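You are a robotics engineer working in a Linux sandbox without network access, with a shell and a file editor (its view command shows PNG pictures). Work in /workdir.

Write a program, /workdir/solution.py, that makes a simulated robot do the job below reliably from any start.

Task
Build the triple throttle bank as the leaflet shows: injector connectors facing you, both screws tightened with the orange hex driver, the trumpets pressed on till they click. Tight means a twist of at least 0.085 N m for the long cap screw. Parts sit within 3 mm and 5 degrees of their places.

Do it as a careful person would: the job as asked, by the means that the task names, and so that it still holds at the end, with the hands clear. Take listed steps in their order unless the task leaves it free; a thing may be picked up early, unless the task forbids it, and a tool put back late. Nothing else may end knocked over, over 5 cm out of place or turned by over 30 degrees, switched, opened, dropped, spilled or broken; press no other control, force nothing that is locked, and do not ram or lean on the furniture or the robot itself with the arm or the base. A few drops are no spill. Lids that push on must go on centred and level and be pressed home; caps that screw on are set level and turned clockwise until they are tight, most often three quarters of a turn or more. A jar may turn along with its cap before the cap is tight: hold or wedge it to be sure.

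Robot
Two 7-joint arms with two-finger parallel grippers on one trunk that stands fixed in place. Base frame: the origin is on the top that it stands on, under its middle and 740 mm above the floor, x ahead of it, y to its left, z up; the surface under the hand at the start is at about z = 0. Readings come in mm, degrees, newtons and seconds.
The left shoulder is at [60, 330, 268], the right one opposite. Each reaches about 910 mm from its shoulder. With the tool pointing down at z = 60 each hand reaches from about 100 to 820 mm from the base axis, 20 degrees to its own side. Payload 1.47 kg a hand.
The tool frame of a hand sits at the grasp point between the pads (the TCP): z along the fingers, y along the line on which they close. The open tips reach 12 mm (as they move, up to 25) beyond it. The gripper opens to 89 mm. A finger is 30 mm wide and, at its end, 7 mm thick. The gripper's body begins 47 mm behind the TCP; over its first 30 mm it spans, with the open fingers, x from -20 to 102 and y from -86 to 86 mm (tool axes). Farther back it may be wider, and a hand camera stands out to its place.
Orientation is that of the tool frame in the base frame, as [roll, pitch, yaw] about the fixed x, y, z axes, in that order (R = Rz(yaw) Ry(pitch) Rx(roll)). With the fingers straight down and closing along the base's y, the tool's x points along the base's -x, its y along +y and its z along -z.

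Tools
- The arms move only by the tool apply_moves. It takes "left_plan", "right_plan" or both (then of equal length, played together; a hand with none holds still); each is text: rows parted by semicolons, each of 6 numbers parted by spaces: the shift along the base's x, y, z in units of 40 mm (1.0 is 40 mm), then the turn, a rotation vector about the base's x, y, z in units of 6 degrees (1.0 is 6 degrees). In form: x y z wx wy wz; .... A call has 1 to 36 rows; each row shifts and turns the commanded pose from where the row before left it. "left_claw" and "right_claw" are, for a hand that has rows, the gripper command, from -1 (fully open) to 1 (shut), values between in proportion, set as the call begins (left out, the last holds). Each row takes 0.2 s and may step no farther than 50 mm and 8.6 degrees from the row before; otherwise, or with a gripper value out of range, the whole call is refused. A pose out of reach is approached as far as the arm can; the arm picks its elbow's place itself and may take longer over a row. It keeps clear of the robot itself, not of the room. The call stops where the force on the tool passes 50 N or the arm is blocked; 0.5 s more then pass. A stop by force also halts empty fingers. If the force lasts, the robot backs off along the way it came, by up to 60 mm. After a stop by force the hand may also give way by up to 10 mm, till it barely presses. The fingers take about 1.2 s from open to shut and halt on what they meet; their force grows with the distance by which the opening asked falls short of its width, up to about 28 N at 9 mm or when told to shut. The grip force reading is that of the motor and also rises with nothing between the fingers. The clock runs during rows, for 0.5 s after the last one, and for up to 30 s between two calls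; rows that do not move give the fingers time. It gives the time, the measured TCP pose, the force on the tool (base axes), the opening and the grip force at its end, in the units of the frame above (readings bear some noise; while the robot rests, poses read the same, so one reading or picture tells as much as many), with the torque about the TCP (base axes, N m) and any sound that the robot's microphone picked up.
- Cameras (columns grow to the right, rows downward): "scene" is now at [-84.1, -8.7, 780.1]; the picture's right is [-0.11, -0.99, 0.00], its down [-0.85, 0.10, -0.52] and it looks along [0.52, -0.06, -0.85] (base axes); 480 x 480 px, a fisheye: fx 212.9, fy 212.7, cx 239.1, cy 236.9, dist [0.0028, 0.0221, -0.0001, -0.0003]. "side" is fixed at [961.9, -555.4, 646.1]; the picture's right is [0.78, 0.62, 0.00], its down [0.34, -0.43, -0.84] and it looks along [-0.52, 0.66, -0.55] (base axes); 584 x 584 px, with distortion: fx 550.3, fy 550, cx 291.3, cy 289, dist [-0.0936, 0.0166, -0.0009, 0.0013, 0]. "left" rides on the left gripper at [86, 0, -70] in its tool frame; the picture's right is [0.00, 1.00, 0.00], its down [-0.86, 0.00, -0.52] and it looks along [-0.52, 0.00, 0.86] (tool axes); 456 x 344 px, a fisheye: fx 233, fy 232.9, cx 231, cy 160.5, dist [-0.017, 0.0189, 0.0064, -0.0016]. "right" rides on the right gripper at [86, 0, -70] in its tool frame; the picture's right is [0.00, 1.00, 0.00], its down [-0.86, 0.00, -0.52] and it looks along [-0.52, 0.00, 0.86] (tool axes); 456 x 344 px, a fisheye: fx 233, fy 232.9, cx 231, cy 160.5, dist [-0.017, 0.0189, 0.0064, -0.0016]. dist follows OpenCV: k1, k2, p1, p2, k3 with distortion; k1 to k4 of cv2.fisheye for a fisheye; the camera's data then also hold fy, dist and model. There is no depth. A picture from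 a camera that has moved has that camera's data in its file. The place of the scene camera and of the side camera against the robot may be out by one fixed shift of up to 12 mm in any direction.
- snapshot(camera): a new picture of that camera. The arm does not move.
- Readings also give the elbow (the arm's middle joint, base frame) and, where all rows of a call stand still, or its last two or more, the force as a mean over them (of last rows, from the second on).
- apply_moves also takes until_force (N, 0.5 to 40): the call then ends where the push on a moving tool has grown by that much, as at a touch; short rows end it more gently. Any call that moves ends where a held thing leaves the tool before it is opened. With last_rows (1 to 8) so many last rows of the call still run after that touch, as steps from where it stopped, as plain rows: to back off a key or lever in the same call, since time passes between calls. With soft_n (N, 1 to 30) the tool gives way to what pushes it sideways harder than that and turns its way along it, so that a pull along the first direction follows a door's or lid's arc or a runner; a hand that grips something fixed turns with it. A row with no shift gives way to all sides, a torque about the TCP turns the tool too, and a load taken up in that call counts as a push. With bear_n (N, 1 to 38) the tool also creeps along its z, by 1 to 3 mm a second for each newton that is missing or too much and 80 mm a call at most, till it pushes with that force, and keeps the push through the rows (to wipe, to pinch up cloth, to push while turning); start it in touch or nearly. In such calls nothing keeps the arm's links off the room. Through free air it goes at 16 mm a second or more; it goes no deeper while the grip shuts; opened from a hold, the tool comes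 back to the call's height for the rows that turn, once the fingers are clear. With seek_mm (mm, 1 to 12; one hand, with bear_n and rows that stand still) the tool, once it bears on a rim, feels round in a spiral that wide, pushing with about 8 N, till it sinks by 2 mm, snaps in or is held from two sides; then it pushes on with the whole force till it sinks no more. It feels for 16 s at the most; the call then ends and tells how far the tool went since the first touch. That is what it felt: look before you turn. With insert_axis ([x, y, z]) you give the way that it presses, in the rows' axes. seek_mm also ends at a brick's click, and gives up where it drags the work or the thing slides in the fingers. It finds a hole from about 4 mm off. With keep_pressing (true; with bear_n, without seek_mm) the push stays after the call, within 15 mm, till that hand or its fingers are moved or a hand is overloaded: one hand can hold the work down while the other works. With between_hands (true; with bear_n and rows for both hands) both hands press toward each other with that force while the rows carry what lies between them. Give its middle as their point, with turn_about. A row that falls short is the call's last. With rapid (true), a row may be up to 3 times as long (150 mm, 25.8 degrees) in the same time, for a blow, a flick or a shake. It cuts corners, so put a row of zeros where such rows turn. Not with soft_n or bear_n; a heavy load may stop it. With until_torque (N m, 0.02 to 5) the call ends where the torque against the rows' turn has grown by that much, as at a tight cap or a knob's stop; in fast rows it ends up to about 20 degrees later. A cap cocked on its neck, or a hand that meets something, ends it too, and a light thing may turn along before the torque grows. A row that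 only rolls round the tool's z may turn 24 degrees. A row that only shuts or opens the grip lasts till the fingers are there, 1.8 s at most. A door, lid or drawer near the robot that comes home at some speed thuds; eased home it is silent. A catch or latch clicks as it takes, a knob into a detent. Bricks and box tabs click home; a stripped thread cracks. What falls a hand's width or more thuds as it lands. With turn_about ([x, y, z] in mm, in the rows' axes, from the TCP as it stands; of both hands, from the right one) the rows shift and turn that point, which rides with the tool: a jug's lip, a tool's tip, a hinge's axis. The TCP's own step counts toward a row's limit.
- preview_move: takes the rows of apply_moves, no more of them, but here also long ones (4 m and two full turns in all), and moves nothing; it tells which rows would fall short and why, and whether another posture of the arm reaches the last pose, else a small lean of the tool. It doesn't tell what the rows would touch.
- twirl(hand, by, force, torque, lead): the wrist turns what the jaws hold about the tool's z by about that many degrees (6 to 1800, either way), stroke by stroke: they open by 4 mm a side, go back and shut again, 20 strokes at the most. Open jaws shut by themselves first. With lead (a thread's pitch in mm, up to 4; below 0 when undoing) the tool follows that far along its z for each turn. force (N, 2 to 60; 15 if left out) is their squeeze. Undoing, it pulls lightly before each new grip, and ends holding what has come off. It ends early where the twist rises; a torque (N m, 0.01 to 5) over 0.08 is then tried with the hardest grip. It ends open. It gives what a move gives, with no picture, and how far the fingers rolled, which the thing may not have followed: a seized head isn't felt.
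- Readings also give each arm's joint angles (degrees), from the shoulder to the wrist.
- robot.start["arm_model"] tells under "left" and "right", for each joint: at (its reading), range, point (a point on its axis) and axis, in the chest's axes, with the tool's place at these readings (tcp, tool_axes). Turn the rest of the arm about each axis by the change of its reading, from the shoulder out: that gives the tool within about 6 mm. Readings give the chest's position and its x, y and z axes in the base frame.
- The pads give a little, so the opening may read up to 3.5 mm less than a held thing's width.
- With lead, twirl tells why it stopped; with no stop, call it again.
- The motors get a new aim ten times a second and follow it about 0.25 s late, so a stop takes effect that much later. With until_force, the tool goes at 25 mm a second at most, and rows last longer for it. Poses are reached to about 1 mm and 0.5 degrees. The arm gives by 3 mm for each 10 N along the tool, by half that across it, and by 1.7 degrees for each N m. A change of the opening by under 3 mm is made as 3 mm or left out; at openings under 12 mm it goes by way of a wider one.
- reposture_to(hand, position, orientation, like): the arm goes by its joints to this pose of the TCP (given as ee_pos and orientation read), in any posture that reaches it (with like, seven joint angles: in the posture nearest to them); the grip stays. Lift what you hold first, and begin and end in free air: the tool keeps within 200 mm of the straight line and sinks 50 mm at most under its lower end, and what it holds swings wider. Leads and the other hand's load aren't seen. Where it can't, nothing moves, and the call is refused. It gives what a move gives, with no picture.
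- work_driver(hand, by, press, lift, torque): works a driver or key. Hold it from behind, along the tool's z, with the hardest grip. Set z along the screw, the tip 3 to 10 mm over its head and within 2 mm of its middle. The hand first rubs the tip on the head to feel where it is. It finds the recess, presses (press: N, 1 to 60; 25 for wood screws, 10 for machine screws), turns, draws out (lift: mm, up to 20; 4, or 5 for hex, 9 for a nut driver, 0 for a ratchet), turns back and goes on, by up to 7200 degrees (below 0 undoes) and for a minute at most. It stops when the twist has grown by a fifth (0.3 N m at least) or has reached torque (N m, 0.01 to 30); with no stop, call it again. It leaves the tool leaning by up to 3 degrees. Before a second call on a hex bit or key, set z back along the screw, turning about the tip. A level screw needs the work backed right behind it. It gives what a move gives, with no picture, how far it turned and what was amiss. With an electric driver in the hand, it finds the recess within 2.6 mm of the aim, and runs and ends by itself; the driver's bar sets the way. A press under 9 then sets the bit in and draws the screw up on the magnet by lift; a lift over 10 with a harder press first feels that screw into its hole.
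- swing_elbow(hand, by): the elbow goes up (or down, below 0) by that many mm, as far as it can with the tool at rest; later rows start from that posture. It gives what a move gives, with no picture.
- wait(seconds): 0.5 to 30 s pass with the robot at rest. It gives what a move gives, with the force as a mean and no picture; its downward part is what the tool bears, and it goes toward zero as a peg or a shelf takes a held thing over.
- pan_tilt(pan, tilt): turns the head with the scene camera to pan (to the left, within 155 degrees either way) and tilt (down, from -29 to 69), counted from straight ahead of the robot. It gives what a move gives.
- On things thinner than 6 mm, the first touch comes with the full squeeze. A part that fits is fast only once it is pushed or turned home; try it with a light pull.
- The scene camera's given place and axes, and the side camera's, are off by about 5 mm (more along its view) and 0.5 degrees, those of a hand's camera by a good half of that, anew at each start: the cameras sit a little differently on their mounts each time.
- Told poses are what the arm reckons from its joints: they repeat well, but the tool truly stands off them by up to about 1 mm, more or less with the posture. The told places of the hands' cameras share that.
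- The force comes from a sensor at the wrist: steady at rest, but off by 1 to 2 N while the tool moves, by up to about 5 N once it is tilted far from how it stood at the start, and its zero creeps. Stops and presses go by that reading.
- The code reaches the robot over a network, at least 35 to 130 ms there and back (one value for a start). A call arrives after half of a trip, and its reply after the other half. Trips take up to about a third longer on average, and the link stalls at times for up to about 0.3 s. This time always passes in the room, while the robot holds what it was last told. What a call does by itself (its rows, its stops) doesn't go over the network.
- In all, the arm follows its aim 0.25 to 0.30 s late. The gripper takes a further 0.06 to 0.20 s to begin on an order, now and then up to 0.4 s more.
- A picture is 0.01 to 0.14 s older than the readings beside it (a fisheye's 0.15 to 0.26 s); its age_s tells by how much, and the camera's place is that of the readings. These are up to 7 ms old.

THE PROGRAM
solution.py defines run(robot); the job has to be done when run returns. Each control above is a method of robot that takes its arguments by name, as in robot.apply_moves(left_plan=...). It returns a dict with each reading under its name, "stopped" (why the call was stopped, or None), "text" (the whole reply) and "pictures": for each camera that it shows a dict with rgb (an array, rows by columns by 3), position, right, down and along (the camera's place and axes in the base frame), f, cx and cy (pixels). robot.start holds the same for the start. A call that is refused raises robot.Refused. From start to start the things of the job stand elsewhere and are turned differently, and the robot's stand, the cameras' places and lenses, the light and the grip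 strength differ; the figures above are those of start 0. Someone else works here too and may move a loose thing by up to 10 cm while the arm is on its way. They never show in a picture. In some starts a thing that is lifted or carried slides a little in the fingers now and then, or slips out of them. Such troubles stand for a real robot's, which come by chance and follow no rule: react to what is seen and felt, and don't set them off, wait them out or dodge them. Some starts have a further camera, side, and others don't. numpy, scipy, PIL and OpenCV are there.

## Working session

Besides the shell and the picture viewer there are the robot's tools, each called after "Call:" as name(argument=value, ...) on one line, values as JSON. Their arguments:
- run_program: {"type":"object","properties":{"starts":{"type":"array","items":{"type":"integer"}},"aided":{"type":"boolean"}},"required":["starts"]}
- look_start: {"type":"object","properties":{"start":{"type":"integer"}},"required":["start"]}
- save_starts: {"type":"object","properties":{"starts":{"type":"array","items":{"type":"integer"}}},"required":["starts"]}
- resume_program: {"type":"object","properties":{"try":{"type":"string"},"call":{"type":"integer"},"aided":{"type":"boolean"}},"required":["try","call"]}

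Start 0 reads:
clock: 0.0
left_ee_pos: [363.8, 286.5, 375.9]
left_orientation: [180.0, 0.0, 180.0]
left_contact_force: [0.0, 0.0, 0.0]
left_wrist_torque: [0.0, 0.0, 0.0]
left_width: 88.7
left_grip_force: 0.0
left_joint angles: [36.6, -34.8, -19.0, 121.6, -10.7, 91.7, -159.5]
left_elbow: [-31.1, 419.0, 537.1]
right_ee_pos: [387.3, -57.7, 345.4]
right_orientation: [-179.9, -0.1, 180.0]
right_contact_force: [0.0, 0.0, 0.0]
right_wrist_torque: [0.0, 0.0, 0.0]
right_width: 88.7
right_grip_force: 0.0
right_joint angles: [36.4, -10.2, 3.1, 108.6, 0.5, 81.7, -140.7]
right_elbow: [58.0, -328.1, 566.0]
chest position: [0.1, -0.0, 268.1]
chest axes: [[1.0, -0.0002, 0.0], [0.0002, 1.0, 0.0], [0.0, 0.0, 1.0]]
head pan, tilt: [-6.6, 58.5]
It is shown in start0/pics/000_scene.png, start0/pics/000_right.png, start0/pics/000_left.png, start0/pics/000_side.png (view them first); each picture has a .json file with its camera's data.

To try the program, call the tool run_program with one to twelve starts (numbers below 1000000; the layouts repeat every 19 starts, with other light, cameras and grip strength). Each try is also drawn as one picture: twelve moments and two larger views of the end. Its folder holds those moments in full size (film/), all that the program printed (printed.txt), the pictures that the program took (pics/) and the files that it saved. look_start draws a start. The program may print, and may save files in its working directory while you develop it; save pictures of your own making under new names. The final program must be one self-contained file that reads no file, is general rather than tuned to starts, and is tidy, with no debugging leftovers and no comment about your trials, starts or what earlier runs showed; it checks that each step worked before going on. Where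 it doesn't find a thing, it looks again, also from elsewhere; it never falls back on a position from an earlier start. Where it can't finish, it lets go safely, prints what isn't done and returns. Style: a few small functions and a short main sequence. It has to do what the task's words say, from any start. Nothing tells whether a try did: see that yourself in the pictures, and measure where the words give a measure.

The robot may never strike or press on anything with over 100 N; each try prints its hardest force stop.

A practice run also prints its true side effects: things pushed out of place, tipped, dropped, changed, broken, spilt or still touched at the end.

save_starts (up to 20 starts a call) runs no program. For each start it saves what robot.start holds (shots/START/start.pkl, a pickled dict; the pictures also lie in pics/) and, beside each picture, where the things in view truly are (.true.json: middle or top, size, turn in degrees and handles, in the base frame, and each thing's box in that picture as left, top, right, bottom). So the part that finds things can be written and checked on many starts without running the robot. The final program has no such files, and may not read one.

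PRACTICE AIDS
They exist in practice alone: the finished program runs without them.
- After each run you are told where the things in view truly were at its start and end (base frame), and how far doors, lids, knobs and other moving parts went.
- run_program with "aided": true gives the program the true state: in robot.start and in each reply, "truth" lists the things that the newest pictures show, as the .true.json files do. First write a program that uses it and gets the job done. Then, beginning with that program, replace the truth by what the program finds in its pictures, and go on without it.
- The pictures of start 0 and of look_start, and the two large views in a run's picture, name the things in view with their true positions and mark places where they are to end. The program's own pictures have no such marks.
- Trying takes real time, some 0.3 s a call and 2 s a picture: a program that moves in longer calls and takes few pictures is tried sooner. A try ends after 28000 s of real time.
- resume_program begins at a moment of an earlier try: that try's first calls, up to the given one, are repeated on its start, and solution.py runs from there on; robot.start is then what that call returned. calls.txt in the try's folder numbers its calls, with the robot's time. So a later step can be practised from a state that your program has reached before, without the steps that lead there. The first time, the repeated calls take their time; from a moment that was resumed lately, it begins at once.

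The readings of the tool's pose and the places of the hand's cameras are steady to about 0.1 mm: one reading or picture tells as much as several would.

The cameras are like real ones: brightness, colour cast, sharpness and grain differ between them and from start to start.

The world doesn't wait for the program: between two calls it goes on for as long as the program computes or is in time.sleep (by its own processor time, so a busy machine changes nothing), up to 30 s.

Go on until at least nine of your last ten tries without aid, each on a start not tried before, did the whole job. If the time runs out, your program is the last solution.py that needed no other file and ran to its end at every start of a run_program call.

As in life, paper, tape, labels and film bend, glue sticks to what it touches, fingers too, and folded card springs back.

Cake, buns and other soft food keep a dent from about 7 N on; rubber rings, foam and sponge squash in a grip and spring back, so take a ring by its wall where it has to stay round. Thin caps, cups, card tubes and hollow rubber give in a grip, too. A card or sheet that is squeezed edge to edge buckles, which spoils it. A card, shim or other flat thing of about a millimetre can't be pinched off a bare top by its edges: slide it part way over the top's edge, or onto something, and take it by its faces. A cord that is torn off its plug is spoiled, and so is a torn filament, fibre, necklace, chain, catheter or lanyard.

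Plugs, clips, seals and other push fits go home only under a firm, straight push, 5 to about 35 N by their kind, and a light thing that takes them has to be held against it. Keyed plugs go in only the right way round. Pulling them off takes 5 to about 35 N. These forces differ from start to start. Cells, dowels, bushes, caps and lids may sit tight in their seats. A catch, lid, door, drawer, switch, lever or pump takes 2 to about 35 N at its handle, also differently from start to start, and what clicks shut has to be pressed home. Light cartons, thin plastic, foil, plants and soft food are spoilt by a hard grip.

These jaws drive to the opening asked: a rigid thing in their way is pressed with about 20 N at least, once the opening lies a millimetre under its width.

```bash
cd /workdir; ls -laR . | head -50; cat start0/pics/*.json; nproc; free -g; python3 -c "import cv2, scipy, numpy; print(cv2.__version__, scipy.__version__, numpy.__version__)"; python3 --version
```

```text
.:
total 16
drwxr-xr-x  4 agent agent 4096 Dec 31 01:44 .
drwxr-xr-x 22 root  root  4096 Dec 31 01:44 ..
drwxr-xr-x  2 agent agent 4096 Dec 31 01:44 pics
drwxr-xr-x  3 agent agent 4096 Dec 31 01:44 start0

./pics:
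total 8
drwxr-xr-x 2 agent agent 4096 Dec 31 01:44 .
drwxr-xr-x 4 agent agent 4096 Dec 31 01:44 ..

./start0:
total 12
drwxr-xr-x 3 agent agent 4096 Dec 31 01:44 .
drwxr-xr-x 4 agent agent 4096 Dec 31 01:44 ..
drwxr-xr-x 2 agent agent 4096 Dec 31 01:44 pics

./start0/pics:
total 1368
drwxr-xr-x 2 agent agent   4096 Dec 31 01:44 .
drwxr-xr-x 3 agent agent   4096 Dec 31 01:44 ..
-rw-r--r-- 1 agent agent    267 Jan  1  1970 000_left.json
-rw-r--r-- 1 agent agent 230886 Jan  1  1970 000_left.png
-rw-r--r-- 1 agent agent    270 Jan  1  1970 000_right.json
-rw-r--r-- 1 agent agent 263771 Jan  1  1970 000_right.png
-rw-r--r-- 1 agent agent    272 Jan  1  1970 000_scene.json
-rw-r--r-- 1 agent agent 366233 Jan  1  1970 000_scene.png
-rw-r--r-- 1 agent agent    274 Jan  1  1970 000_side.json
-rw-r--r-- 1 agent agent 506044 Jan  1  1970 000_side.png
{"position": [276.6, 286.0, 445.6], "right": [0.0009, 1.0, -0.0], "down": [0.8564, -0.0008, 0.5163], "along": [0.5163, -0.0005, -0.8564], "f": 233.0, "cx": 231.0, "cy": 160.5, "fy": 232.9, "dist": [-0.017, 0.0189, 0.0064, -0.0016], "model": "fisheye", "age_s": 0.223}{"position": [301.5, -57.1, 415.3], "right": [0.0013, 1.0, -0.0017], "down": [0.8569, -0.0002, 0.5154], "along": [0.5155, -0.0022, -0.8569], "f": 233.0, "cx": 231.0, "cy": 160.5, "fy": 232.9, "dist": [-0.017, 0.0189, 0.0064, -0.0016], "model": "fisheye", "age_s": 0.184}{"position": [-84.1, -8.7, 780.1], "right": [-0.1146, -0.9934, 0.0], "down": [-0.8471, 0.0977, -0.5223], "along": [0.5189, -0.0598, -0.8528], "f": 212.9, "cx": 239.1, "cy": 236.9, "fy": 212.7, "dist": [0.0028, 0.0221, -0.0001, -0.0003], "model": "fisheye", "age_s": 0.236}{"position": [961.9, -555.4, 646.1], "right": [0.7845, 0.6202, 0.0], "down": [0.3408, -0.4311, -0.8354], "along": [-0.5181, 0.6554, -0.5496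], "f": 550.3, "cx": 291.3, "cy": 289.0, "fy": 550.0, "dist": [-0.0936, 0.0166, -0.0009, 0.0013, 0], "model": "radial", "age_s": 0.083}2
               total        used        free      shared  buff/cache   available
Mem:               3           0           3           0           0           3
Swap:              0           0           0
4.12.0 1.16.1 2.3.5
Python 3.13.15
```

View /workdir/start0/pics/000_scene.png

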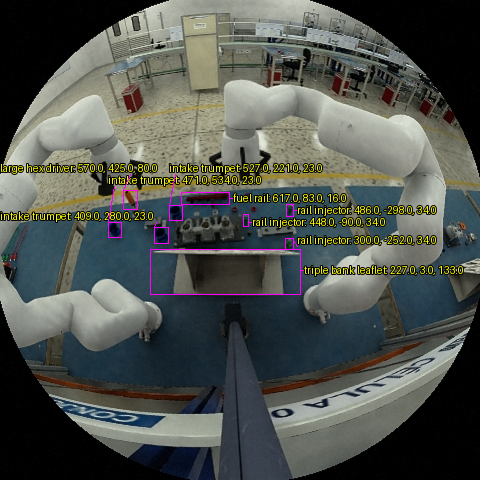

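View /workdir/start0/pics/000_right.png

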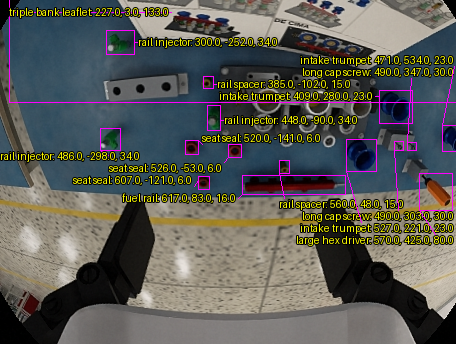

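View /workdir/start0/pics/000_left.png

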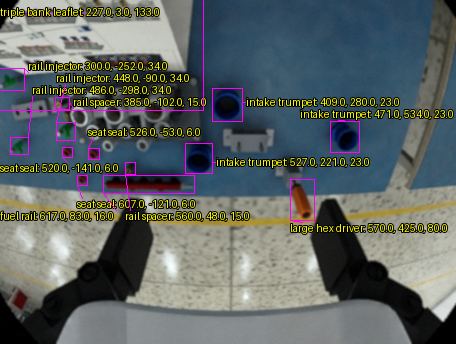

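View /workdir/start0/pics/000_side.png

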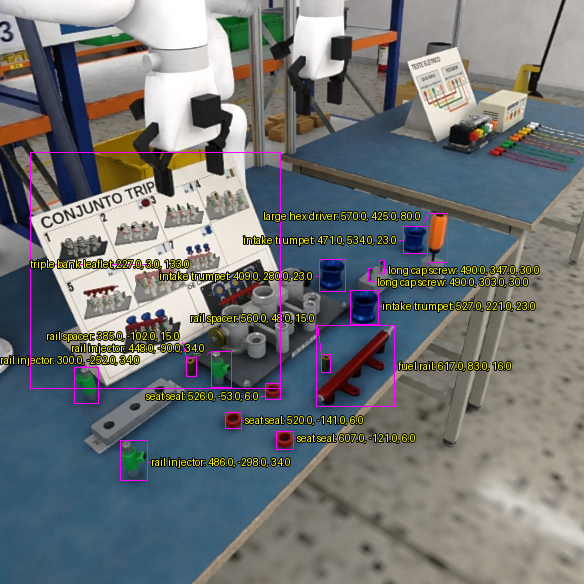

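Call:
save_starts(starts=[0,1,2,3,4,5,6,7,8,9,10,11,12,13,14,15,16,17,18])

```text
shots/0: start.pkl, pics/000_scene.true.json, pics/000_right.true.json, pics/000_left.true.json, pics/000_side.true.json
shots/1: start.pkl, pics/000_scene.true.json, pics/000_right.true.json, pics/000_left.true.json, pics/000_side.true.json
shots/2: start.pkl, pics/000_scene.true.json, pics/000_right.true.json, pics/000_left.true.json, pics/000_side.true.json
shots/3: start.pkl, pics/000_scene.true.json, pics/000_right.true.json, pics/000_left.true.json, pics/000_side.true.json
shots/4: start.pkl, pics/000_scene.true.json, pics/000_right.true.json, pics/000_left.true.json, pics/000_side.true.json
shots/5: start.pkl, pics/000_scene.true.json, pics/000_right.true.json, pics/000_left.true.json, pics/000_side.true.json
shots/6: start.pkl, pics/000_scene.true.json, pics/000_right.true.json, pics/000_left.true.json, pics/000_side.true.json
shots/7: start.pkl, pics/000_scene.true.json, pics/000_right.true.json, pics/000_left.true.json, pics/000_side.true.json
shots/8: start.pkl, pics/000_scene.true.json, pics/000_right.true.json, pics/000_left.true.json, pics/000_side.true.json
shots/9: start.pkl, pics/000_scene.true.json, pics/000_right.true.json, pics/000_left.true.json, pics/000_side.true.json
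shots/10: start.pkl, pics/000_scene.true.json, pics/000_right.true.json, pics/000_left.true.json, pics/000_side.true.json
shots/11: start.pkl, pics/000_scene.true.json, pics/000_right.true.json, pics/000_left.true.json, pics/000_side.true.json
shots/12: start.pkl, pics/000_scene.true.json, pics/000_right.true.json, pics/000_left.true.json, pics/000_side.true.json
shots/13: start.pkl, pics/000_scene.true.json, pics/000_right.true.json, pics/000_left.true.json, pics/000_side.true.json
shots/14: start.pkl, pics/000_scene.true.json, pics/000_right.true.json, pics/000_left.true.json, pics/000_side.true.json
shots/15: start.pkl, pics/000_scene.true.json, pics/000_right.true.json, pics/000_left.true.json, pics/000_side.true.json
shots/16: start.pkl, pics/000_scene.true.json, pics/000_right.true.json, pics/000_left.true.json, pics/000_side.true.json
shots/17: start.pkl, pics/000_scene.true.json, pics/000_right.true.json, pics/000_left.true.json, pics/000_side.true.json
shots/18: start.pkl, pics/000_scene.true.json, pics/000_right.true.json, pics/000_left.true.json, pics/000_side.true.json
```

```bash
cd /workdir; ls -R shots/0; cat shots/0/pics/000_side.true.json; echo; cat shots/0/pics/000_right.true.json; python3 -c "
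import pickle
s=pickle.load(open('shots/0/start.pkl','rb'))
for k,v in s.items():
    if k=='pictures':
        for c,p in v.items(): print(c,{a:(b if a!='rgb' else b.shape) for a,b in p.items()})
    else: print(k,':',v)
"; for i in $(seq 0 18); do ls shots/$i/pics | grep png | tr '\n' ' '; echo; done
```

```text
shots/0:
pics
start.pkl

shots/0/pics:
000_left.json
000_left.png
000_left.true.json
000_right.json
000_right.png
000_right.true.json
000_scene.json
000_scene.png
000_scene.true.json
000_side.json
000_side.png
000_side.true.json
{"time_s": 0.0, "things": [{"name": "seat seal", "centre": [520.0, -141.0, 6.0], "size": [25.0, 25.0, 12.0], "yaw": 170.0, "tilt": 0, "foot_top_z": [0.0, 12.0], "box": [225, 412, 241, 428]}, {"name": "rail injector", "centre": [486.0, -298.0, 34.0], "size": [20.0, 34.0, 68.0], "yaw": 125.0, "tilt": 0, "foot_top_z": [0.0, 68.0], "box": [120, 440, 147, 480]}, {"name": "seat seal", "centre": [526.0, -53.0, 6.0], "size": [25.0, 25.0, 12.0], "yaw": -125.0, "tilt": 0, "foot_top_z": [0.0, 12.0], "box": [265, 383, 280, 399]}, {"name": "rail injector", "centre": [448.0, -90.0, 34.0], "size": [20.0, 34.0, 68.0], "yaw": 101.0, "tilt": 0, "foot_top_z": [0.0, 68.0], "box": [211, 351, 231, 387]}, {"name": "seat seal", "centre": [607.0, -121.0, 6.0], "size": [25.0, 25.0, 12.0], "yaw": 161.0, "tilt": 0, "foot_top_z": [0.0, 12.0], "box": [276, 431, 293, 449]}, {"name": "rail injector", "centre": [300.0, -252.0, 34.0], "size": [20.0, 34.0, 68.0], "yaw": -69.0, "tilt": 0, "foot_top_z": [0.0, 68.0], "box": [74, 367, 98, 403]}, {"name": "rail spacer", "centre": [560.0, 48.0, 15.0], "size": [15.0, 14.0, 30.0], "yaw": -28.0, "tilt": 0, "foot_top_z": [0.0, 30.0], "box": [321, 354, 330, 372]}, {"name": "rail spacer", "centre": [385.0, -102.0, 15.0], "size": [15.0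, 14.0, 30.0], "yaw": -65.0, "tilt": 0, "foot_top_z": [0.0, 30.0], "box": [186, 357, 196, 376]}, {"name": "fuel rail", "centre": [617.0, 83.0, 16.0], "size": [236.0, 44.0, 32.0], "yaw": 91.0, "tilt": 0, "foot_top_z": [0.0, 32.0], "box": [316, 325, 394, 406]}, {"name": "long cap screw", "centre": [490.0, 303.0, 30.0], "size": [10.0, 10.0, 51.0], "yaw": 90.0, "tilt": 0, "foot_top_z": [4.0, 55.0], "box": [368, 268, 373, 281]}, {"name": "long cap screw", "centre": [490.0, 347.0, 30.0], "size": [10.0, 10.0, 51.0], "yaw": 90.0, "tilt": 0, "foot_top_z": [4.0, 55.0], "box": [379, 260, 384, 273]}, {"name": "intake trumpet", "centre": [409.0, 280.0, 23.0], "size": [54.0, 54.0, 46.0], "yaw": 95.0, "tilt": 0, "foot_top_z": [0.0, 46.0], "box": [319, 259, 345, 291]}, {"name": "intake trumpet", "centre": [471.0, 534.0, 23.0], "size": [54.0, 54.0, 46.0], "yaw": 142.0, "tilt": 0, "foot_top_z": [0.0, 46.0], "box": [403, 226, 427, 253]}, {"name": "intake trumpet", "centre": [527.0, 221.0, 23.0], "size": [54.0, 54.0, 46.0], "yaw": -44.0, "tilt": 0, "foot_top_z": [0.0, 46.0], "box": [350, 290, 378, 324]}, {"name": "triple bank leaflet", "centre": [227.0, 3.0, 133.0], "size": [420.0, 193.0, 265.0], "yaw": 83.0, "tilt": 0, "foot_top_z": [0.0, 265.0], "box": [30, 152, 280, 388]}, {"name": "large hex driver", "centre": [570.0, 425.0, 80.0], "size": [31.0, 27.0, 152.0], "yaw": 90.0, "tilt": 0, "foot_top_z": [4.0, 156.0], "box": [427, 213, 447, 262]}]}
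{"time_s": 0.0, "things": [{"name": "seat seal", "centre": [520.0, -141.0, 6.0], "size": [25.0, 25.0, 12.0], "yaw": 170.0, "tilt": 0, "foot_top_z": [0.0, 12.0], "box": [185, 140, 198, 154]}, {"name": "rail injector", "centre": [486.0, -298.0, 34.0], "size": [20.0, 34.0, 68.0], "yaw": 125.0, "tilt": 0, "foot_top_z": [0.0, 68.0], "box": [100, 128, 120, 150]}, {"name": "seat seal", "centre": [526.0, -53.0, 6.0], "size": [25.0, 25.0, 12.0], "yaw": -125.0, "tilt": 0, "foot_top_z": [0.0, 12.0], "box": [228, 144, 241, 157]}, {"name": "rail injector", "centre": [448.0, -90.0, 34.0], "size": [20.0, 34.0, 68.0], "yaw": 101.0, "tilt": 0, "foot_top_z": [0.0, 68.0], "box": [207, 105, 220, 130]}, {"name": "seat seal", "centre": [607.0, -121.0, 6.0], "size": [25.0, 25.0, 12.0], "yaw": 161.0, "tilt": 0, "foot_top_z": [0.0, 12.0], "box": [198, 176, 209, 189]}, {"name": "rail injector", "centre": [300.0, -252.0, 34.0], "size": [20.0, 34.0, 68.0], "yaw": -69.0, "tilt": 0, "foot_top_z": [0.0, 68.0], "box": [106, 30, 134, 54]}, {"name": "rail spacer", "centre": [560.0, 48.0, 15.0], "size": [15.0, 14.0, 30.0], "yaw": -28.0, "tilt": 0, "foot_top_z": [0.0, 30.0], "box": [279, 160, 289, 173]}, {"name": "rail spacer", "centre": [385.0, -102.0, 15.0], "size": [15.0, 14.0, 30.0], "yaw": -65.0, "tilt": 0, "foot_top_z": [0.0, 30.0], "box": [203, 76, 213, 88]}, {"name": "fuel rail", "centre": [617.0, 83.0, 16.0], "size": [236.0, 44.0, 32.0], "yaw": 91.0, "tilt": 0, "foot_top_z": [0.0, 32.0], "box": [242, 175, 345, 194]}, {"name": "long cap screw", "centre": [490.0, 303.0, 30.0], "size": [10.0, 10.0, 51.0], "yaw": 90.0, "tilt": 0, "foot_top_z": [4.0, 55.0], "box": [394, 141, 403, 150]}, {"name": "long cap screw", "centre": [490.0, 347.0, 30.0], "size": [10.0, 10.0, 51.0], "yaw": 90.0, "tilt": 0, "foot_top_z":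 [4.0, 55.0], "box": [407, 142, 416, 150]}, {"name": "intake trumpet", "centre": [409.0, 280.0, 23.0], "size": [54.0, 54.0, 46.0], "yaw": 95.0, "tilt": 0, "foot_top_z": [0.0, 46.0], "box": [379, 90, 412, 123]}, {"name": "intake trumpet", "centre": [471.0, 534.0, 23.0], "size": [54.0, 54.0, 46.0], "yaw": 142.0, "tilt": 0, "foot_top_z": [0.0, 46.0], "box": [442, 125, 466, 151]}, {"name": "intake trumpet", "centre": [527.0, 221.0, 23.0], "size": [54.0, 54.0, 46.0], "yaw": -44.0, "tilt": 0, "foot_top_z": [0.0, 46.0], "box": [346, 139, 376, 171]}, {"name": "triple bank leaflet", "centre": [227.0, 3.0, 133.0], "size": [420.0, 193.0, 265.0], "yaw": 83.0, "tilt": 0, "foot_top_z": [0.0, 265.0], "box": [9, -77, 496, 102]}, {"name": "large hex driver", "centre": [570.0, 425.0, 80.0], "size": [31.0, 27.0, 152.0], "yaw": 90.0, "tilt": 0, "foot_top_z": [4.0, 156.0], "box": [419, 173, 452, 210]}]}stopped : None
text : clock: 0.0
left_ee_pos: [363.8, 286.5, 375.9]
left_orientation: [180.0, 0.0, 180.0]
left_contact_force: [0.0, 0.0, 0.0]
left_wrist_torque: [0.0, 0.0, 0.0]
left_width: 88.7
left_grip_force: 0.0
left_joint angles: [36.6, -34.8, -19.0, 121.6, -10.7, 91.7, -159.5]
left_elbow: [-31.1, 419.0, 537.1]
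right_ee_pos: [387.3, -57.7, 345.4]
right_orientation: [-179.9, -0.1, 180.0]
right_contact_force: [0.0, 0.0, 0.0]
right_wrist_torque: [0.0, 0.0, 0.0]
right_width: 88.7
right_grip_force: 0.0
right_joint angles: [36.4, -10.2, 3.1, 108.6, 0.5, 81.7, -140.7]
right_elbow: [58.0, -328.1, 566.0]
chest position: [0.1, -0.0, 268.1]
chest axes: [[1.0, -0.0002, 0.0], [0.0002, 1.0, 0.0], [0.0, 0.0, 1.0]]
head pan, tilt: [-6.6, 58.5]
clock : 0.0
left_ee_pos : [363.8, 286.5, 375.9]
left_orientation : [180.0, 0.0, 180.0]
left_contact_force : [0.0, 0.0, 0.0]
left_wrist_torque : [0.0, 0.0, 0.0]
left_width : 88.7
left_grip_force : 0.0
left_joint angles : [36.6, -34.8, -19.0, 121.6, -10.7, 91.7, -159.5]
left_elbow : [-31.1, 419.0, 537.1]
right_ee_pos : [387.3, -57.7, 345.4]
right_orientation : [-179.9, -0.1, 180.0]
right_contact_force : [0.0, 0.0, 0.0]
right_wrist_torque : [0.0, 0.0, 0.0]
right_width : 88.7
right_grip_force : 0.0
right_joint angles : [36.4, -10.2, 3.1, 108.6, 0.5, 81.7, -140.7]
right_elbow : [58.0, -328.1, 566.0]
chest position : [0.1, -0.0, 268.1]
chest axes : [[1.0, -0.0002, 0.0], [0.0002, 1.0, 0.0], [0.0, 0.0, 1.0]]
head pan, tilt : [-6.6, 58.5]
scene {'position': array([-84.1,  -8.7, 780.1]), 'right': array([-0.1146, -0.9934,  0.    ]), 'down': array([-0.8471,  0.0977, -0.5223]), 'along': array([ 0.5189, -0.0598, -0.8528]), 'f': 212.9, 'cx': 239.1, 'cy': 236.9, 'fy': 212.7, 'dist': array([ 0.0028,  0.0221, -0.0001, -0.0003]), 'model': 'fisheye', 'age_s': 0.236, 'rgb': (480, 480, 3)}
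right {'position': array([301.5, -57.1, 415.3]), 'right': array([ 0.0013,  1.    , -0.0017]), 'down': array([ 8.569e-01, -2.000e-04,  5.154e-01]), 'along': array([ 0.5155, -0.0022, -0.8569]), 'f': 233.0, 'cx': 231.0, 'cy': 160.5, 'fy': 232.9, 'dist': array([-0.017 ,  0.0189,  0.0064, -0.0016]), 'model': 'fisheye', 'age_s': 0.184, 'rgb': (344, 456, 3)}
left {'position': array([276.6, 286. , 445.6]), 'right': array([ 9.e-04,  1.e+00, -0.e+00]), 'down': array([ 8.564e-01, -8.000e-04,  5.163e-01]), 'along': array([ 5.163e-01, -5.000e-04, -8.564e-01]), 'f': 233.0, 'cx': 231.0, 'cy': 160.5, 'fy': 232.9, 'dist': array([-0.017 ,  0.0189,  0.0064, -0.0016]), 'model': 'fisheye', 'age_s': 0.223, 'rgb': (344, 456, 3)}
side {'position': array([ 961.9, -555.4,  646.1]), 'right': array([0.7845, 0.6202, 0.    ]), 'down': array([ 0.3408, -0.4311, -0.8354]), 'along': array([-0.5181,  0.6554, -0.5496]), 'f': 550.3, 'cx': 291.3, 'cy': 289.0, 'fy': 550.0, 'dist': array([-0.0936,  0.0166, -0.0009,  0.0013,  0.    ]), 'model': 'radial', 'age_s': 0.083, 'rgb': (584, 584, 3)}
arm_model : {'left': {'at': [36.64, -34.78, -18.99, 121.63, -10.71, 91.65, -159.46], 'range': [[-175.0, 175.0], [-116.0, 118.0], [-175.0, 175.0], [-3.0, 181.0], [-175.0, 175.0], [-95.0, 178.0], [-175.0, 175.0]], 'point': [[60.0, 330.0, 0.0], [60.0, 330.0, 0.0], [-74.1, 429.7, 240.7], [-31.2, 419.1, 269.0], [292.4, 313.2, 354.9], [292.4, 313.2, 354.9], [363.6, 286.5, 257.9]], 'axis': [[0.0, 0.0, -1.0], [0.5968, 0.8024, 0.0], [0.4577, -0.3404, -0.8214], [0.3498, 0.9182, -0.1856], [-0.936, 0.3508, -0.0285], [0.351, 0.9364, 0.0002], [0.0002, -0.0002, 1.0]], 'slides': [False, False, False, False, False, False, False], 'tcp': [363.5, 286.6, 108.1], 'tool_axes': [[-1.0, 0.0001, 0.0002], [0.0001, 1.0, 0.0002], [-0.0002, 0.0002, -1.0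]]}, 'right': {'at': [36.37, -10.17, 3.08, 108.58, 0.51, 81.67, -140.67], 'range': [[-175.0, 175.0], [-116.0, 118.0], [-175.0, 175.0], [-3.0, 181.0], [-175.0, 175.0], [-95.0, 178.0], [-175.0, 175.0]], 'point': [[60.0, -330.0, 0.0], [60.0, -330.0, 0.0], [18.4, -360.7, 288.4], [58.2, -327.8, 297.7], [328.7, -105.4, 324.1], [328.7, -105.4, 324.1], [387.4, -57.4, 227.0]], 'axis': [[0.0, 0.0, 1.0], [-0.593, 0.8052, 0.0], [-0.1421, -0.1047, 0.9843], [-0.6347, 0.7727, -0.0095], [0.7653, 0.6268, -0.1466], [-0.6337, 0.7736, -0.0008], [-0.0009, -0.0017, -1.0]], 'slides': [False, False, False, False, False, False, False], 'tcp': [387.2, -57.6, 77.2], 'tool_axes': [[-1.0, 0.0, 0.0009], [0.0, 1.0, -0.0017], [-0.0009, -0.0017, -1.0]]}}
000_left.png 000_right.png 000_scene.png 000_side.png 
000_left.png 000_right.png 000_scene.png 000_side.png 
000_left.png 000_right.png 000_scene.png 000_side.png 
000_left.png 000_right.png 000_scene.png 000_side.png 
000_left.png 000_right.png 000_scene.png 000_side.png 
000_left.png 000_right.png 000_scene.png 000_side.png 
000_left.png 000_right.png 000_scene.png 000_side.png 
000_left.png 000_right.png 000_scene.png 000_side.png 
000_left.png 000_right.png 000_scene.png 000_side.png 
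000_left.png 000_right.png 000_scene.png 000_side.png 
000_left.png 000_right.png 000_scene.png 000_side.png 
000_left.png 000_right.png 000_scene.png 000_side.png 
000_left.png 000_right.png 000_scene.png 000_side.png 
000_left.png 000_right.png 000_scene.png 000_side.png 
000_left.png 000_right.png 000_scene.png 000_side.png 
000_left.png 000_right.png 000_scene.png 000_side.png 
000_left.png 000_right.png 000_scene.png 000_side.png 
000_left.png 000_right.png 000_scene.png 000_side.png 
000_left.png 000_right.png 000_scene.png 000_side.png 
```

View /workdir/shots/0/pics/000_side.png

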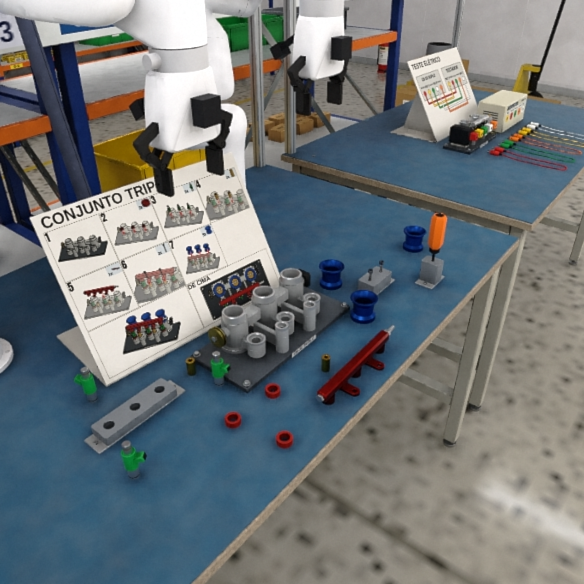

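```bash
cd /workdir; mkdir -p my; python3 -c "
import cv2, numpy as np
ims=[cv2.imread(f'shots/{i}/pics/000_side.png') for i in range(19)]
print([i.shape for i in ims])
ims=[cv2.resize(i,(584,584)) for i in ims]
ims.append(np.zeros_like(ims[0]))
for k in range(0,20,6):
    s=ims[k:k+6]
    while len(s)<6: s.append(np.zeros_like(ims[0]))
    cv2.imwrite(f'my/m{k//6}.png',np.vstack([np.hstack(s[:3]),np.hstack(s[3:])]))
im=cv2.imread('shots/0/pics/000_side.png')[150:400,20:360]
cv2.imwrite('my/leaf.png',cv2.resize(im,None,fx=4,fy=4,interpolation=cv2.INTER_CUBIC))
"
python3 - <<'E'
import json,glob,pickle
for i in range(19):
    T={}
    for f in glob.glob(f'/workdir/shots/{i}/pics/*.true.json'):
        for t in json.load(open(f))['things']:
            T[(t['name'],tuple(t['centre']))]=t
    s=pickle.load(open(f'/workdir/shots/{i}/start.pkl','rb'))
    print(i, s['left_ee_pos'], s['right_ee_pos'], s['chest position'], s['head pan, tilt'])
    names=sorted(set(k[0] for k in T))
    for n in names:
        print('   ',n,[(*[int(x) for x in t['centre']],int(t['yaw']),t['tilt']) for k,t in T.items() if k[0]==n])
E
```

```text
[(584, 584, 3), (584, 584, 3), (584, 584, 3), (584, 584, 3), (584, 584, 3), (584, 584, 3), (584, 584, 3), (584, 584, 3), (584, 584, 3), (584, 584, 3), (584, 584, 3), (584, 584, 3), (584, 584, 3), (584, 584, 3), (584, 584, 3), (584, 584, 3), (584, 584, 3), (584, 584, 3), (584, 584, 3)]
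0 [363.8, 286.5, 375.9] [387.3, -57.7, 345.4] [0.1, -0.0, 268.1] [-6.6, 58.5]
    fuel rail [(617, 83, 16, 91, 0)]
    intake trumpet [(409, 280, 23, 95, 0), (471, 534, 23, 142, 0), (527, 221, 23, -44, 0)]
    large hex driver [(570, 425, 80, 90, 0)]
    long cap screw [(490, 303, 30, 90, 0), (490, 347, 30, 90, 0)]
    rail injector [(486, -298, 34, 125, 0), (448, -90, 34, 101, 0), (300, -252, 34, -69, 0)]
    rail spacer [(560, 48, 15, -28, 0), (385, -102, 15, -65, 0)]
    seat seal [(520, -141, 6, 170, 0), (526, -53, 6, -125, 0), (607, -121, 6, 161, 0)]
    triple bank leaflet [(227, 3, 133, 83, 0)]
1 [367.2, 138.5, 350.7] [410.0, -214.7, 279.6] [0.2, 0.1, 267.9] [-24.5, 63.1]
    fuel rail [(497, 147, 16, 176, 0)]
    intake trumpet [(333, -104, 23, 3, 0), (405, 250, 23, -159, 0), (241, 312, 23, 142, 0)]
    large hex driver [(570, 325, 80, 90, 0)]
    long cap screw [(490, 203, 30, 90, 0), (490, 247, 30, 90, 0)]
    rail injector [(199, -340, 34, -175, 0), (353, -325, 34, 162, 0), (529, -513, 34, 79, 0)]
    rail spacer [(588, -13, 15, 142, 0), (437, -439, 15, 24, 0)]
    seat seal [(559, -392, 6, -163, 0), (447, -214, 6, -64, 0), (554, -96, 6, -162, 0)]
    triple bank leaflet [(162, -16, 133, 89, 0)]
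2 [370.4, 127.3, 300.3] [416.7, -200.6, 294.3] [0.2, -0.1, 268.0] [8.6, 66.2]
    fuel rail [(604, 64, 16, 94, 0)]
    intake trumpet [(426, 152, 23, -34, 0), (285, 290, 23, 53, 0), (390, 268, 23, 78, 0)]
    large hex driver [(570, 325, 80, 90, 0)]
    long cap screw [(490, 203, 30, 90, 0), (490, 247, 30, 90, 0)]
    rail injector [(482, -442, 34, 102, 0), (610, -223, 34, 153, 0), (299, -462, 34, -89, 0)]
    rail spacer [(581, -294, 15, 137, 0), (526, -110, 15, 101, 0)]
    seat seal [(481, -207, 6, 26, 0), (616, -122, 6, -103, 0), (221, -348, 6, -172, 0)]
    triple bank leaflet [(228, -74, 133, 97, 0)]
3 [447.9, 116.3, 277.9] [424.3, -257.4, 375.6] [-0.2, -0.0, 268.2] [6.1, 33.5]
    fuel rail [(593, 4, 16, 101, 0)]
    intake trumpet [(480, 342, 23, -141, 0), (315, 335, 23, -102, 0), (569, 183, 23, -147, 0)]
    large hex driver [(570, 325, 80, 90, 0)]
    long cap screw [(490, 203, 30, 90, 0), (490, 247, 30, 90, 0)]
    rail injector [(497, -150, 34, -72, 0), (539, -432, 34, -89, 0), (538, -200, 34, 153, 0)]
    rail spacer [(505, 16, 15, -158, 0), (457, -200, 15, 83, 0)]
    seat seal [(451, -241, 6, 105, 0), (587, -240, 6, 65, 0), (345, -168, 6, -84, 0)]
    triple bank leaflet [(195, 41, 133, 97, 0)]
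4 [358.5, 157.5, 345.0] [366.0, -139.2, 335.7] [-0.1, -0.2, 268.0] [-12.3, 51.4]
    fuel rail [(574, 114, 16, 88, 0)]
    intake trumpet [(372, 252, 23, -99, 0), (563, 434, 23, -134, 0), (424, 331, 23, -167, 0)]
    large hex driver [(570, 325, 80, 90, 0)]
    long cap screw [(490, 203, 30, 90, 0), (490, 247, 30, 90, 0)]
    rail injector [(447, -211, 34, 135, 0), (333, -167, 34, 47, 0), (476, -459, 34, 70, 0)]
    rail spacer [(542, -32, 15, -157, 0), (526, -317, 15, -35, 0)]
    seat seal [(599, -99, 6, 42, 0), (575, -480, 6, 2, 0), (566, -172, 6, -50, 0)]
    triple bank leaflet [(185, -23, 133, 88, 0)]
5 [373.1, 118.7, 362.3] [430.7, -169.4, 282.0] [-0.1, 0.2, 268.1] [-18.0, 54.6]
    fuel rail [(577, 118, 16, 89, 0)]
    intake trumpet [(374, 207, 23, 112, 0), (507, 426, 23, -104, 0), (289, 310, 23, -126, 0)]
    large hex driver [(570, 325, 80, 90, 0)]
    long cap screw [(490, 203, 30, 90, 0), (490, 247, 30, 90, 0)]
    rail injector [(281, -400, 34, -73, 0), (624, -197, 34, 44, 0), (641, -274, 34, 45, 0)]
    rail spacer [(350, -127, 15, -24, 0), (566, -124, 15, -37, 0)]
    seat seal [(506, -397, 6, -49, 0), (351, -201, 6, -155, 0), (464, -216, 6, 120, 0)]
    triple bank leaflet [(189, -32, 133, 94, 0)]
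6 [462.2, 21.2, 365.6] [446.6, -409.6, 274.3] [-0.0, 0.3, 267.9] [16.7, 68.8]
    fuel rail [(593, -117, 16, 84, 0)]
    intake trumpet [(415, 50, 23, 82, 0), (580, 66, 23, 73, 0), (391, 228, 23, 62, 0)]
    large hex driver [(570, 225, 80, 90, 0)]
    long cap screw [(490, 103, 30, 90, 0), (490, 147, 30, 90, 0)]
    rail injector [(546, -466, 34, -48, 0), (544, -289, 34, -82, 0), (235, -394, 34, 27, 0)]
    rail spacer [(630, -274, 15, 156, 0), (628, -543, 15, 171, 0)]
    seat seal [(489, -345, 6, 34, 0), (334, -172, 6, 129, 0), (512, -155, 6, -81, 0)]
    triple bank leaflet [(169, -34, 133, 94, 0)]
7 [447.2, 121.0, 289.1] [407.4, -219.9, 300.3] [-0.0, -0.1, 268.0] [20.0, 68.8]
    fuel rail [(532, -44, 16, 83, 0)]
    intake trumpet [(384, 202, 23, 22, 0), (276, 266, 23, 45, 0), (267, 416, 23, -137, 0)]
    large hex driver [(570, 325, 80, 90, 0)]
    long cap screw [(490, 203, 30, 90, 0), (490, 247, 30, 90, 0)]
    rail injector [(300, -322, 34, 9, 0), (545, -303, 34, 119, 0), (442, -244, 34, 71, 0)]
    rail spacer [(487, -278, 15, 38, 0), (316, -110, 15, 173, 0)]
    seat seal [(610, -118, 6, 53, 0), (488, -360, 6, -12, 0), (617, 49, 6, 19, 0)]
    triple bank leaflet [(175, -36, 133, 86, 0)]
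8 [440.5, 142.7, 293.0] [412.8, -209.0, 301.7] [0.2, -0.1, 268.0] [17.0, 63.8]
    fuel rail [(532, 108, 16, 81, 0)]
    intake trumpet [(566, 286, 23, -76, 0), (273, 294, 23, 13, 0), (432, 419, 23, 160, 0)]
    large hex driver [(570, 425, 80, 90, 0)]
    long cap screw [(490, 303, 30, 90, 0), (490, 347, 30, 90, 0)]
    rail injector [(468, -214, 34, -9, 0), (524, -292, 34, 92, 0), (601, -179, 34, -108, 0)]
    rail spacer [(587, -322, 15, 154, 0), (511, -185, 15, 2, 0)]
    seat seal [(600, -117, 6, -31, 0), (332, -153, 6, 15, 0), (538, -72, 6, -99, 0)]
    triple bank leaflet [(180, 32, 133, 90, 0)]
9 [366.9, 136.3, 320.4] [339.7, -195.8, 367.4] [0.1, 0.1, 267.9] [6.5, 49.0]
    fuel rail [(545, 32, 16, -109, 0)]
    intake trumpet [(404, 218, 23, -141, 0), (311, 331, 23, -160, 0), (569, 213, 23, -38, 0)]
    large hex driver [(570, 325, 80, 90, 0)]
    long cap screw [(490, 203, 30, 90, 0), (490, 247, 30, 90, 0)]
    rail injector [(322, -237, 34, -50, 0), (544, -273, 34, 84, 0), (626, -271, 34, -139, 0)]
    rail spacer [(509, -204, 15, 58, 0), (598, -404, 15, -120, 0)]
    seat seal [(460, -194, 6, 111, 0), (508, -331, 6, -29, 0), (513, -160, 6, -80, 0)]
    triple bank leaflet [(180, -61, 133, 90, 0)]
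10 [425.4, 182.6, 306.3] [363.1, -147.3, 373.4] [0.1, -0.2, 268.0] [-6.3, 47.3]
    fuel rail [(604, -3, 16, 88, 0)]
    intake trumpet [(598, 170, 23, 25, 0), (412, 244, 23, 167, 0), (361, 462, 23, -47, 0)]
    large hex driver [(570, 325, 80, 90, 0)]
    long cap screw [(490, 203, 30, 90, 0), (490, 247, 30, 90, 0)]
    rail injector [(249, -178, 34, 154, 0), (498, -17, 34, -68, 0), (300, -314, 34, -60, 0)]
    rail spacer [(573, -333, 15, 56, 0), (501, -461, 15, -169, 0)]
    seat seal [(541, -240, 6, -88, 0), (193, -354, 6, 89, 0), (569, -290, 6, -114, 0)]
    triple bank leaflet [(232, 81, 133, 91, 0)]
11 [377.4, 103.8, 298.1] [390.7, -248.9, 336.8] [-0.0, 0.1, 268.0] [-12.3, 68.8]
    fuel rail [(537, -88, 16, 85, 0)]
    intake trumpet [(571, 103, 23, 135, 0), (495, 309, 23, 28, 0), (283, 325, 23, 103, 0)]
    large hex driver [(570, 275, 80, 90, 0)]
    long cap screw [(490, 153, 30, 90, 0), (490, 197, 30, 90, 0)]
    rail injector [(457, -340, 34, -39, 0), (475, -256, 34, -20, 0), (614, -195, 34, 144, 0)]
    rail spacer [(368, -242, 15, 84, 0), (238, -402, 15, -13, 0)]
    seat seal [(543, -281, 6, 144, 0), (581, -478, 6, 27, 0), (437, -558, 6, 130, 0)]
    triple bank leaflet [(211, 10, 133, 104, 0)]
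12 [373.4, 117.9, 314.3] [418.1, -198.7, 305.1] [0.1, 0.1, 268.1] [-4.3, 52.5]
    fuel rail [(557, 13, 16, -115, 0)]
    intake trumpet [(371, 221, 23, 153, 0), (388, 371, 23, -129, 0), (490, 461, 23, 140, 0)]
    large hex driver [(570, 325, 80, 90, 0)]
    long cap screw [(490, 203, 30, 90, 0), (490, 247, 30, 90, 0)]
    rail injector [(527, -294, 34, -50, 0), (452, -202, 34, 28, 0), (336, -392, 34, 1, 0)]
    rail spacer [(406, -450, 15, 22, 0), (238, -310, 15, -153, 0)]
    seat seal [(523, -241, 6, -160, 0), (625, -205, 6, 11, 0), (606, -351, 6, -86, 0)]
    triple bank leaflet [(191, -27, 133, 94, 0)]
13 [319.5, 25.7, 382.1] [402.0, -388.5, 285.7] [-0.1, 0.3, 268.1] [-11.4, 46.1]
    fuel rail [(558, -231, 16, 90, 0)]
    intake trumpet [(531, -14, 23, -94, 0), (281, 233, 23, 37, 0), (395, 267, 23, 45, 0)]
    large hex driver [(570, 225, 80, 90, 0)]
    long cap screw [(490, 103, 30, 90, 0), (490, 147, 30, 90, 0)]
    rail injector [(323, -315, 34, 47, 0), (461, -440, 34, 32, 0), (314, -570, 34, 94, 0)]
    rail spacer [(404, -297, 15, 6, 0), (438, -355, 15, 10, 0)]
    seat seal [(530, -576, 6, 18, 0), (585, -475, 6, -69, 0), (305, -433, 6, -150, 0)]
    triple bank leaflet [(223, -48, 133, 77, 0)]
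14 [472.3, 265.2, 272.5] [351.2, -173.8, 369.1] [0.0, 0.2, 268.0] [11.9, 68.8]
    fuel rail [(579, 101, 16, 69, 0)]
    intake trumpet [(470, 504, 23, -143, 0), (415, 388, 23, 17, 0), (277, 415, 23, -94, 0)]
    large hex driver [(570, 425, 80, 90, 0)]
    long cap screw [(490, 303, 30, 90, 0), (490, 347, 30, 90, 0)]
    rail injector [(322, -122, 34, 30, 0), (261, -161, 34, 128, 0), (598, -126, 34, -127, 0)]
    rail spacer [(611, -297, 15, 122, 0), (585, -63, 15, 104, 0)]
    seat seal [(537, -231, 6, 99, 0), (376, -95, 6, 104, 0), (484, -150, 6, 143, 0)]
    triple bank leaflet [(234, 134, 133, 89, 0)]
15 [384.5, 78.2, 333.8] [433.7, -330.1, 333.2] [0.1, -0.1, 268.0] [4.1, 52.7]
    fuel rail [(556, -85, 16, -71, 0)]
    intake trumpet [(332, -36, 23, -132, 0), (388, 260, 23, 120, 0), (504, 444, 23, 170, 0)]
    large hex driver [(570, 325, 80, 90, 0)]
    long cap screw [(490, 203, 30, 90, 0), (490, 247, 30, 90, 0)]
    rail injector [(581, -427, 34, 16, 0), (317, -125, 34, -26, 0), (537, -242, 34, -55, 0)]
    rail spacer [(232, -316, 15, 41, 0), (466, -230, 15, 151, 0)]
    seat seal [(535, -329, 6, 53, 0), (341, -192, 6, -26, 0), (620, -309, 6, 159, 0)]
    triple bank leaflet [(163, 9, 133, 92, 0)]
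16 [446.3, 120.7, 279.3] [347.8, -180.6, 369.4] [-0.0, -0.1, 268.1] [-11.0, 59.1]
    fuel rail [(531, 16, 16, -80, 0)]
    intake trumpet [(468, 325, 23, 101, 0), (281, 393, 23, 111, 0), (378, 413, 23, -24, 0)]
    large hex driver [(570, 325, 80, 90, 0)]
    long cap screw [(490, 203, 30, 90, 0), (490, 247, 30, 90, 0)]
    rail injector [(392, -425, 34, -110, 0), (500, -167, 34, -29, 0), (213, -321, 34, 23, 0)]
    rail spacer [(514, -247, 15, 171, 0), (451, -329, 15, 120, 0)]
    seat seal [(598, -318, 6, -103, 0), (544, -344, 6, -67, 0), (554, -139, 6, -153, 0)]
    triple bank leaflet [(191, -41, 133, 85, 0)]
17 [381.7, 86.4, 379.1] [355.1, -164.9, 355.1] [-0.1, -0.2, 267.9] [16.1, 65.6]
    fuel rail [(585, 6, 16, -90, 0)]
    intake trumpet [(437, 487, 23, -67, 0), (579, 238, 23, 122, 0), (427, 373, 23, 51, 0)]
    large hex driver [(570, 325, 80, 90, 0)]
    long cap screw [(490, 203, 30, 90, 0), (490, 247, 30, 90, 0)]
    rail injector [(542, -290, 34, 165, 0), (598, -384, 34, 153, 0), (422, -505, 34, -162, 0)]
    rail spacer [(326, -87, 15, 3, 0), (636, -231, 15, 65, 0)]
    seat seal [(455, -286, 6, 106, 0), (233, -431, 6, 128, 0), (258, -260, 6, 35, 0)]
    triple bank leaflet [(171, 11, 133, 92, 0)]
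18 [418.4, 198.3, 309.7] [373.9, -116.1, 326.4] [0.1, -0.0, 268.1] [-0.7, 44.1]
    fuel rail [(549, 165, 16, -54, 0)]
    intake trumpet [(445, 444, 23, -143, 0), (355, 378, 23, -76, 0), (266, 402, 23, -162, 0)]
    large hex driver [(570, 425, 80, 90, 0)]
    long cap screw [(490, 303, 30, 90, 0), (490, 347, 30, 90, 0)]
    rail injector [(268, -324, 34, 56, 0), (487, -129, 34, -80, 0), (562, -125, 34, -136, 0)]
    rail spacer [(649, -146, 15, 131, 0), (343, 38, 15, -61, 0)]
    seat seal [(480, -355, 6, -117, 0), (510, -78, 6, 61, 0), (542, 5, 6, 107, 0)]
    triple bank leaflet [(195, 65, 133, 91, 0)]
```

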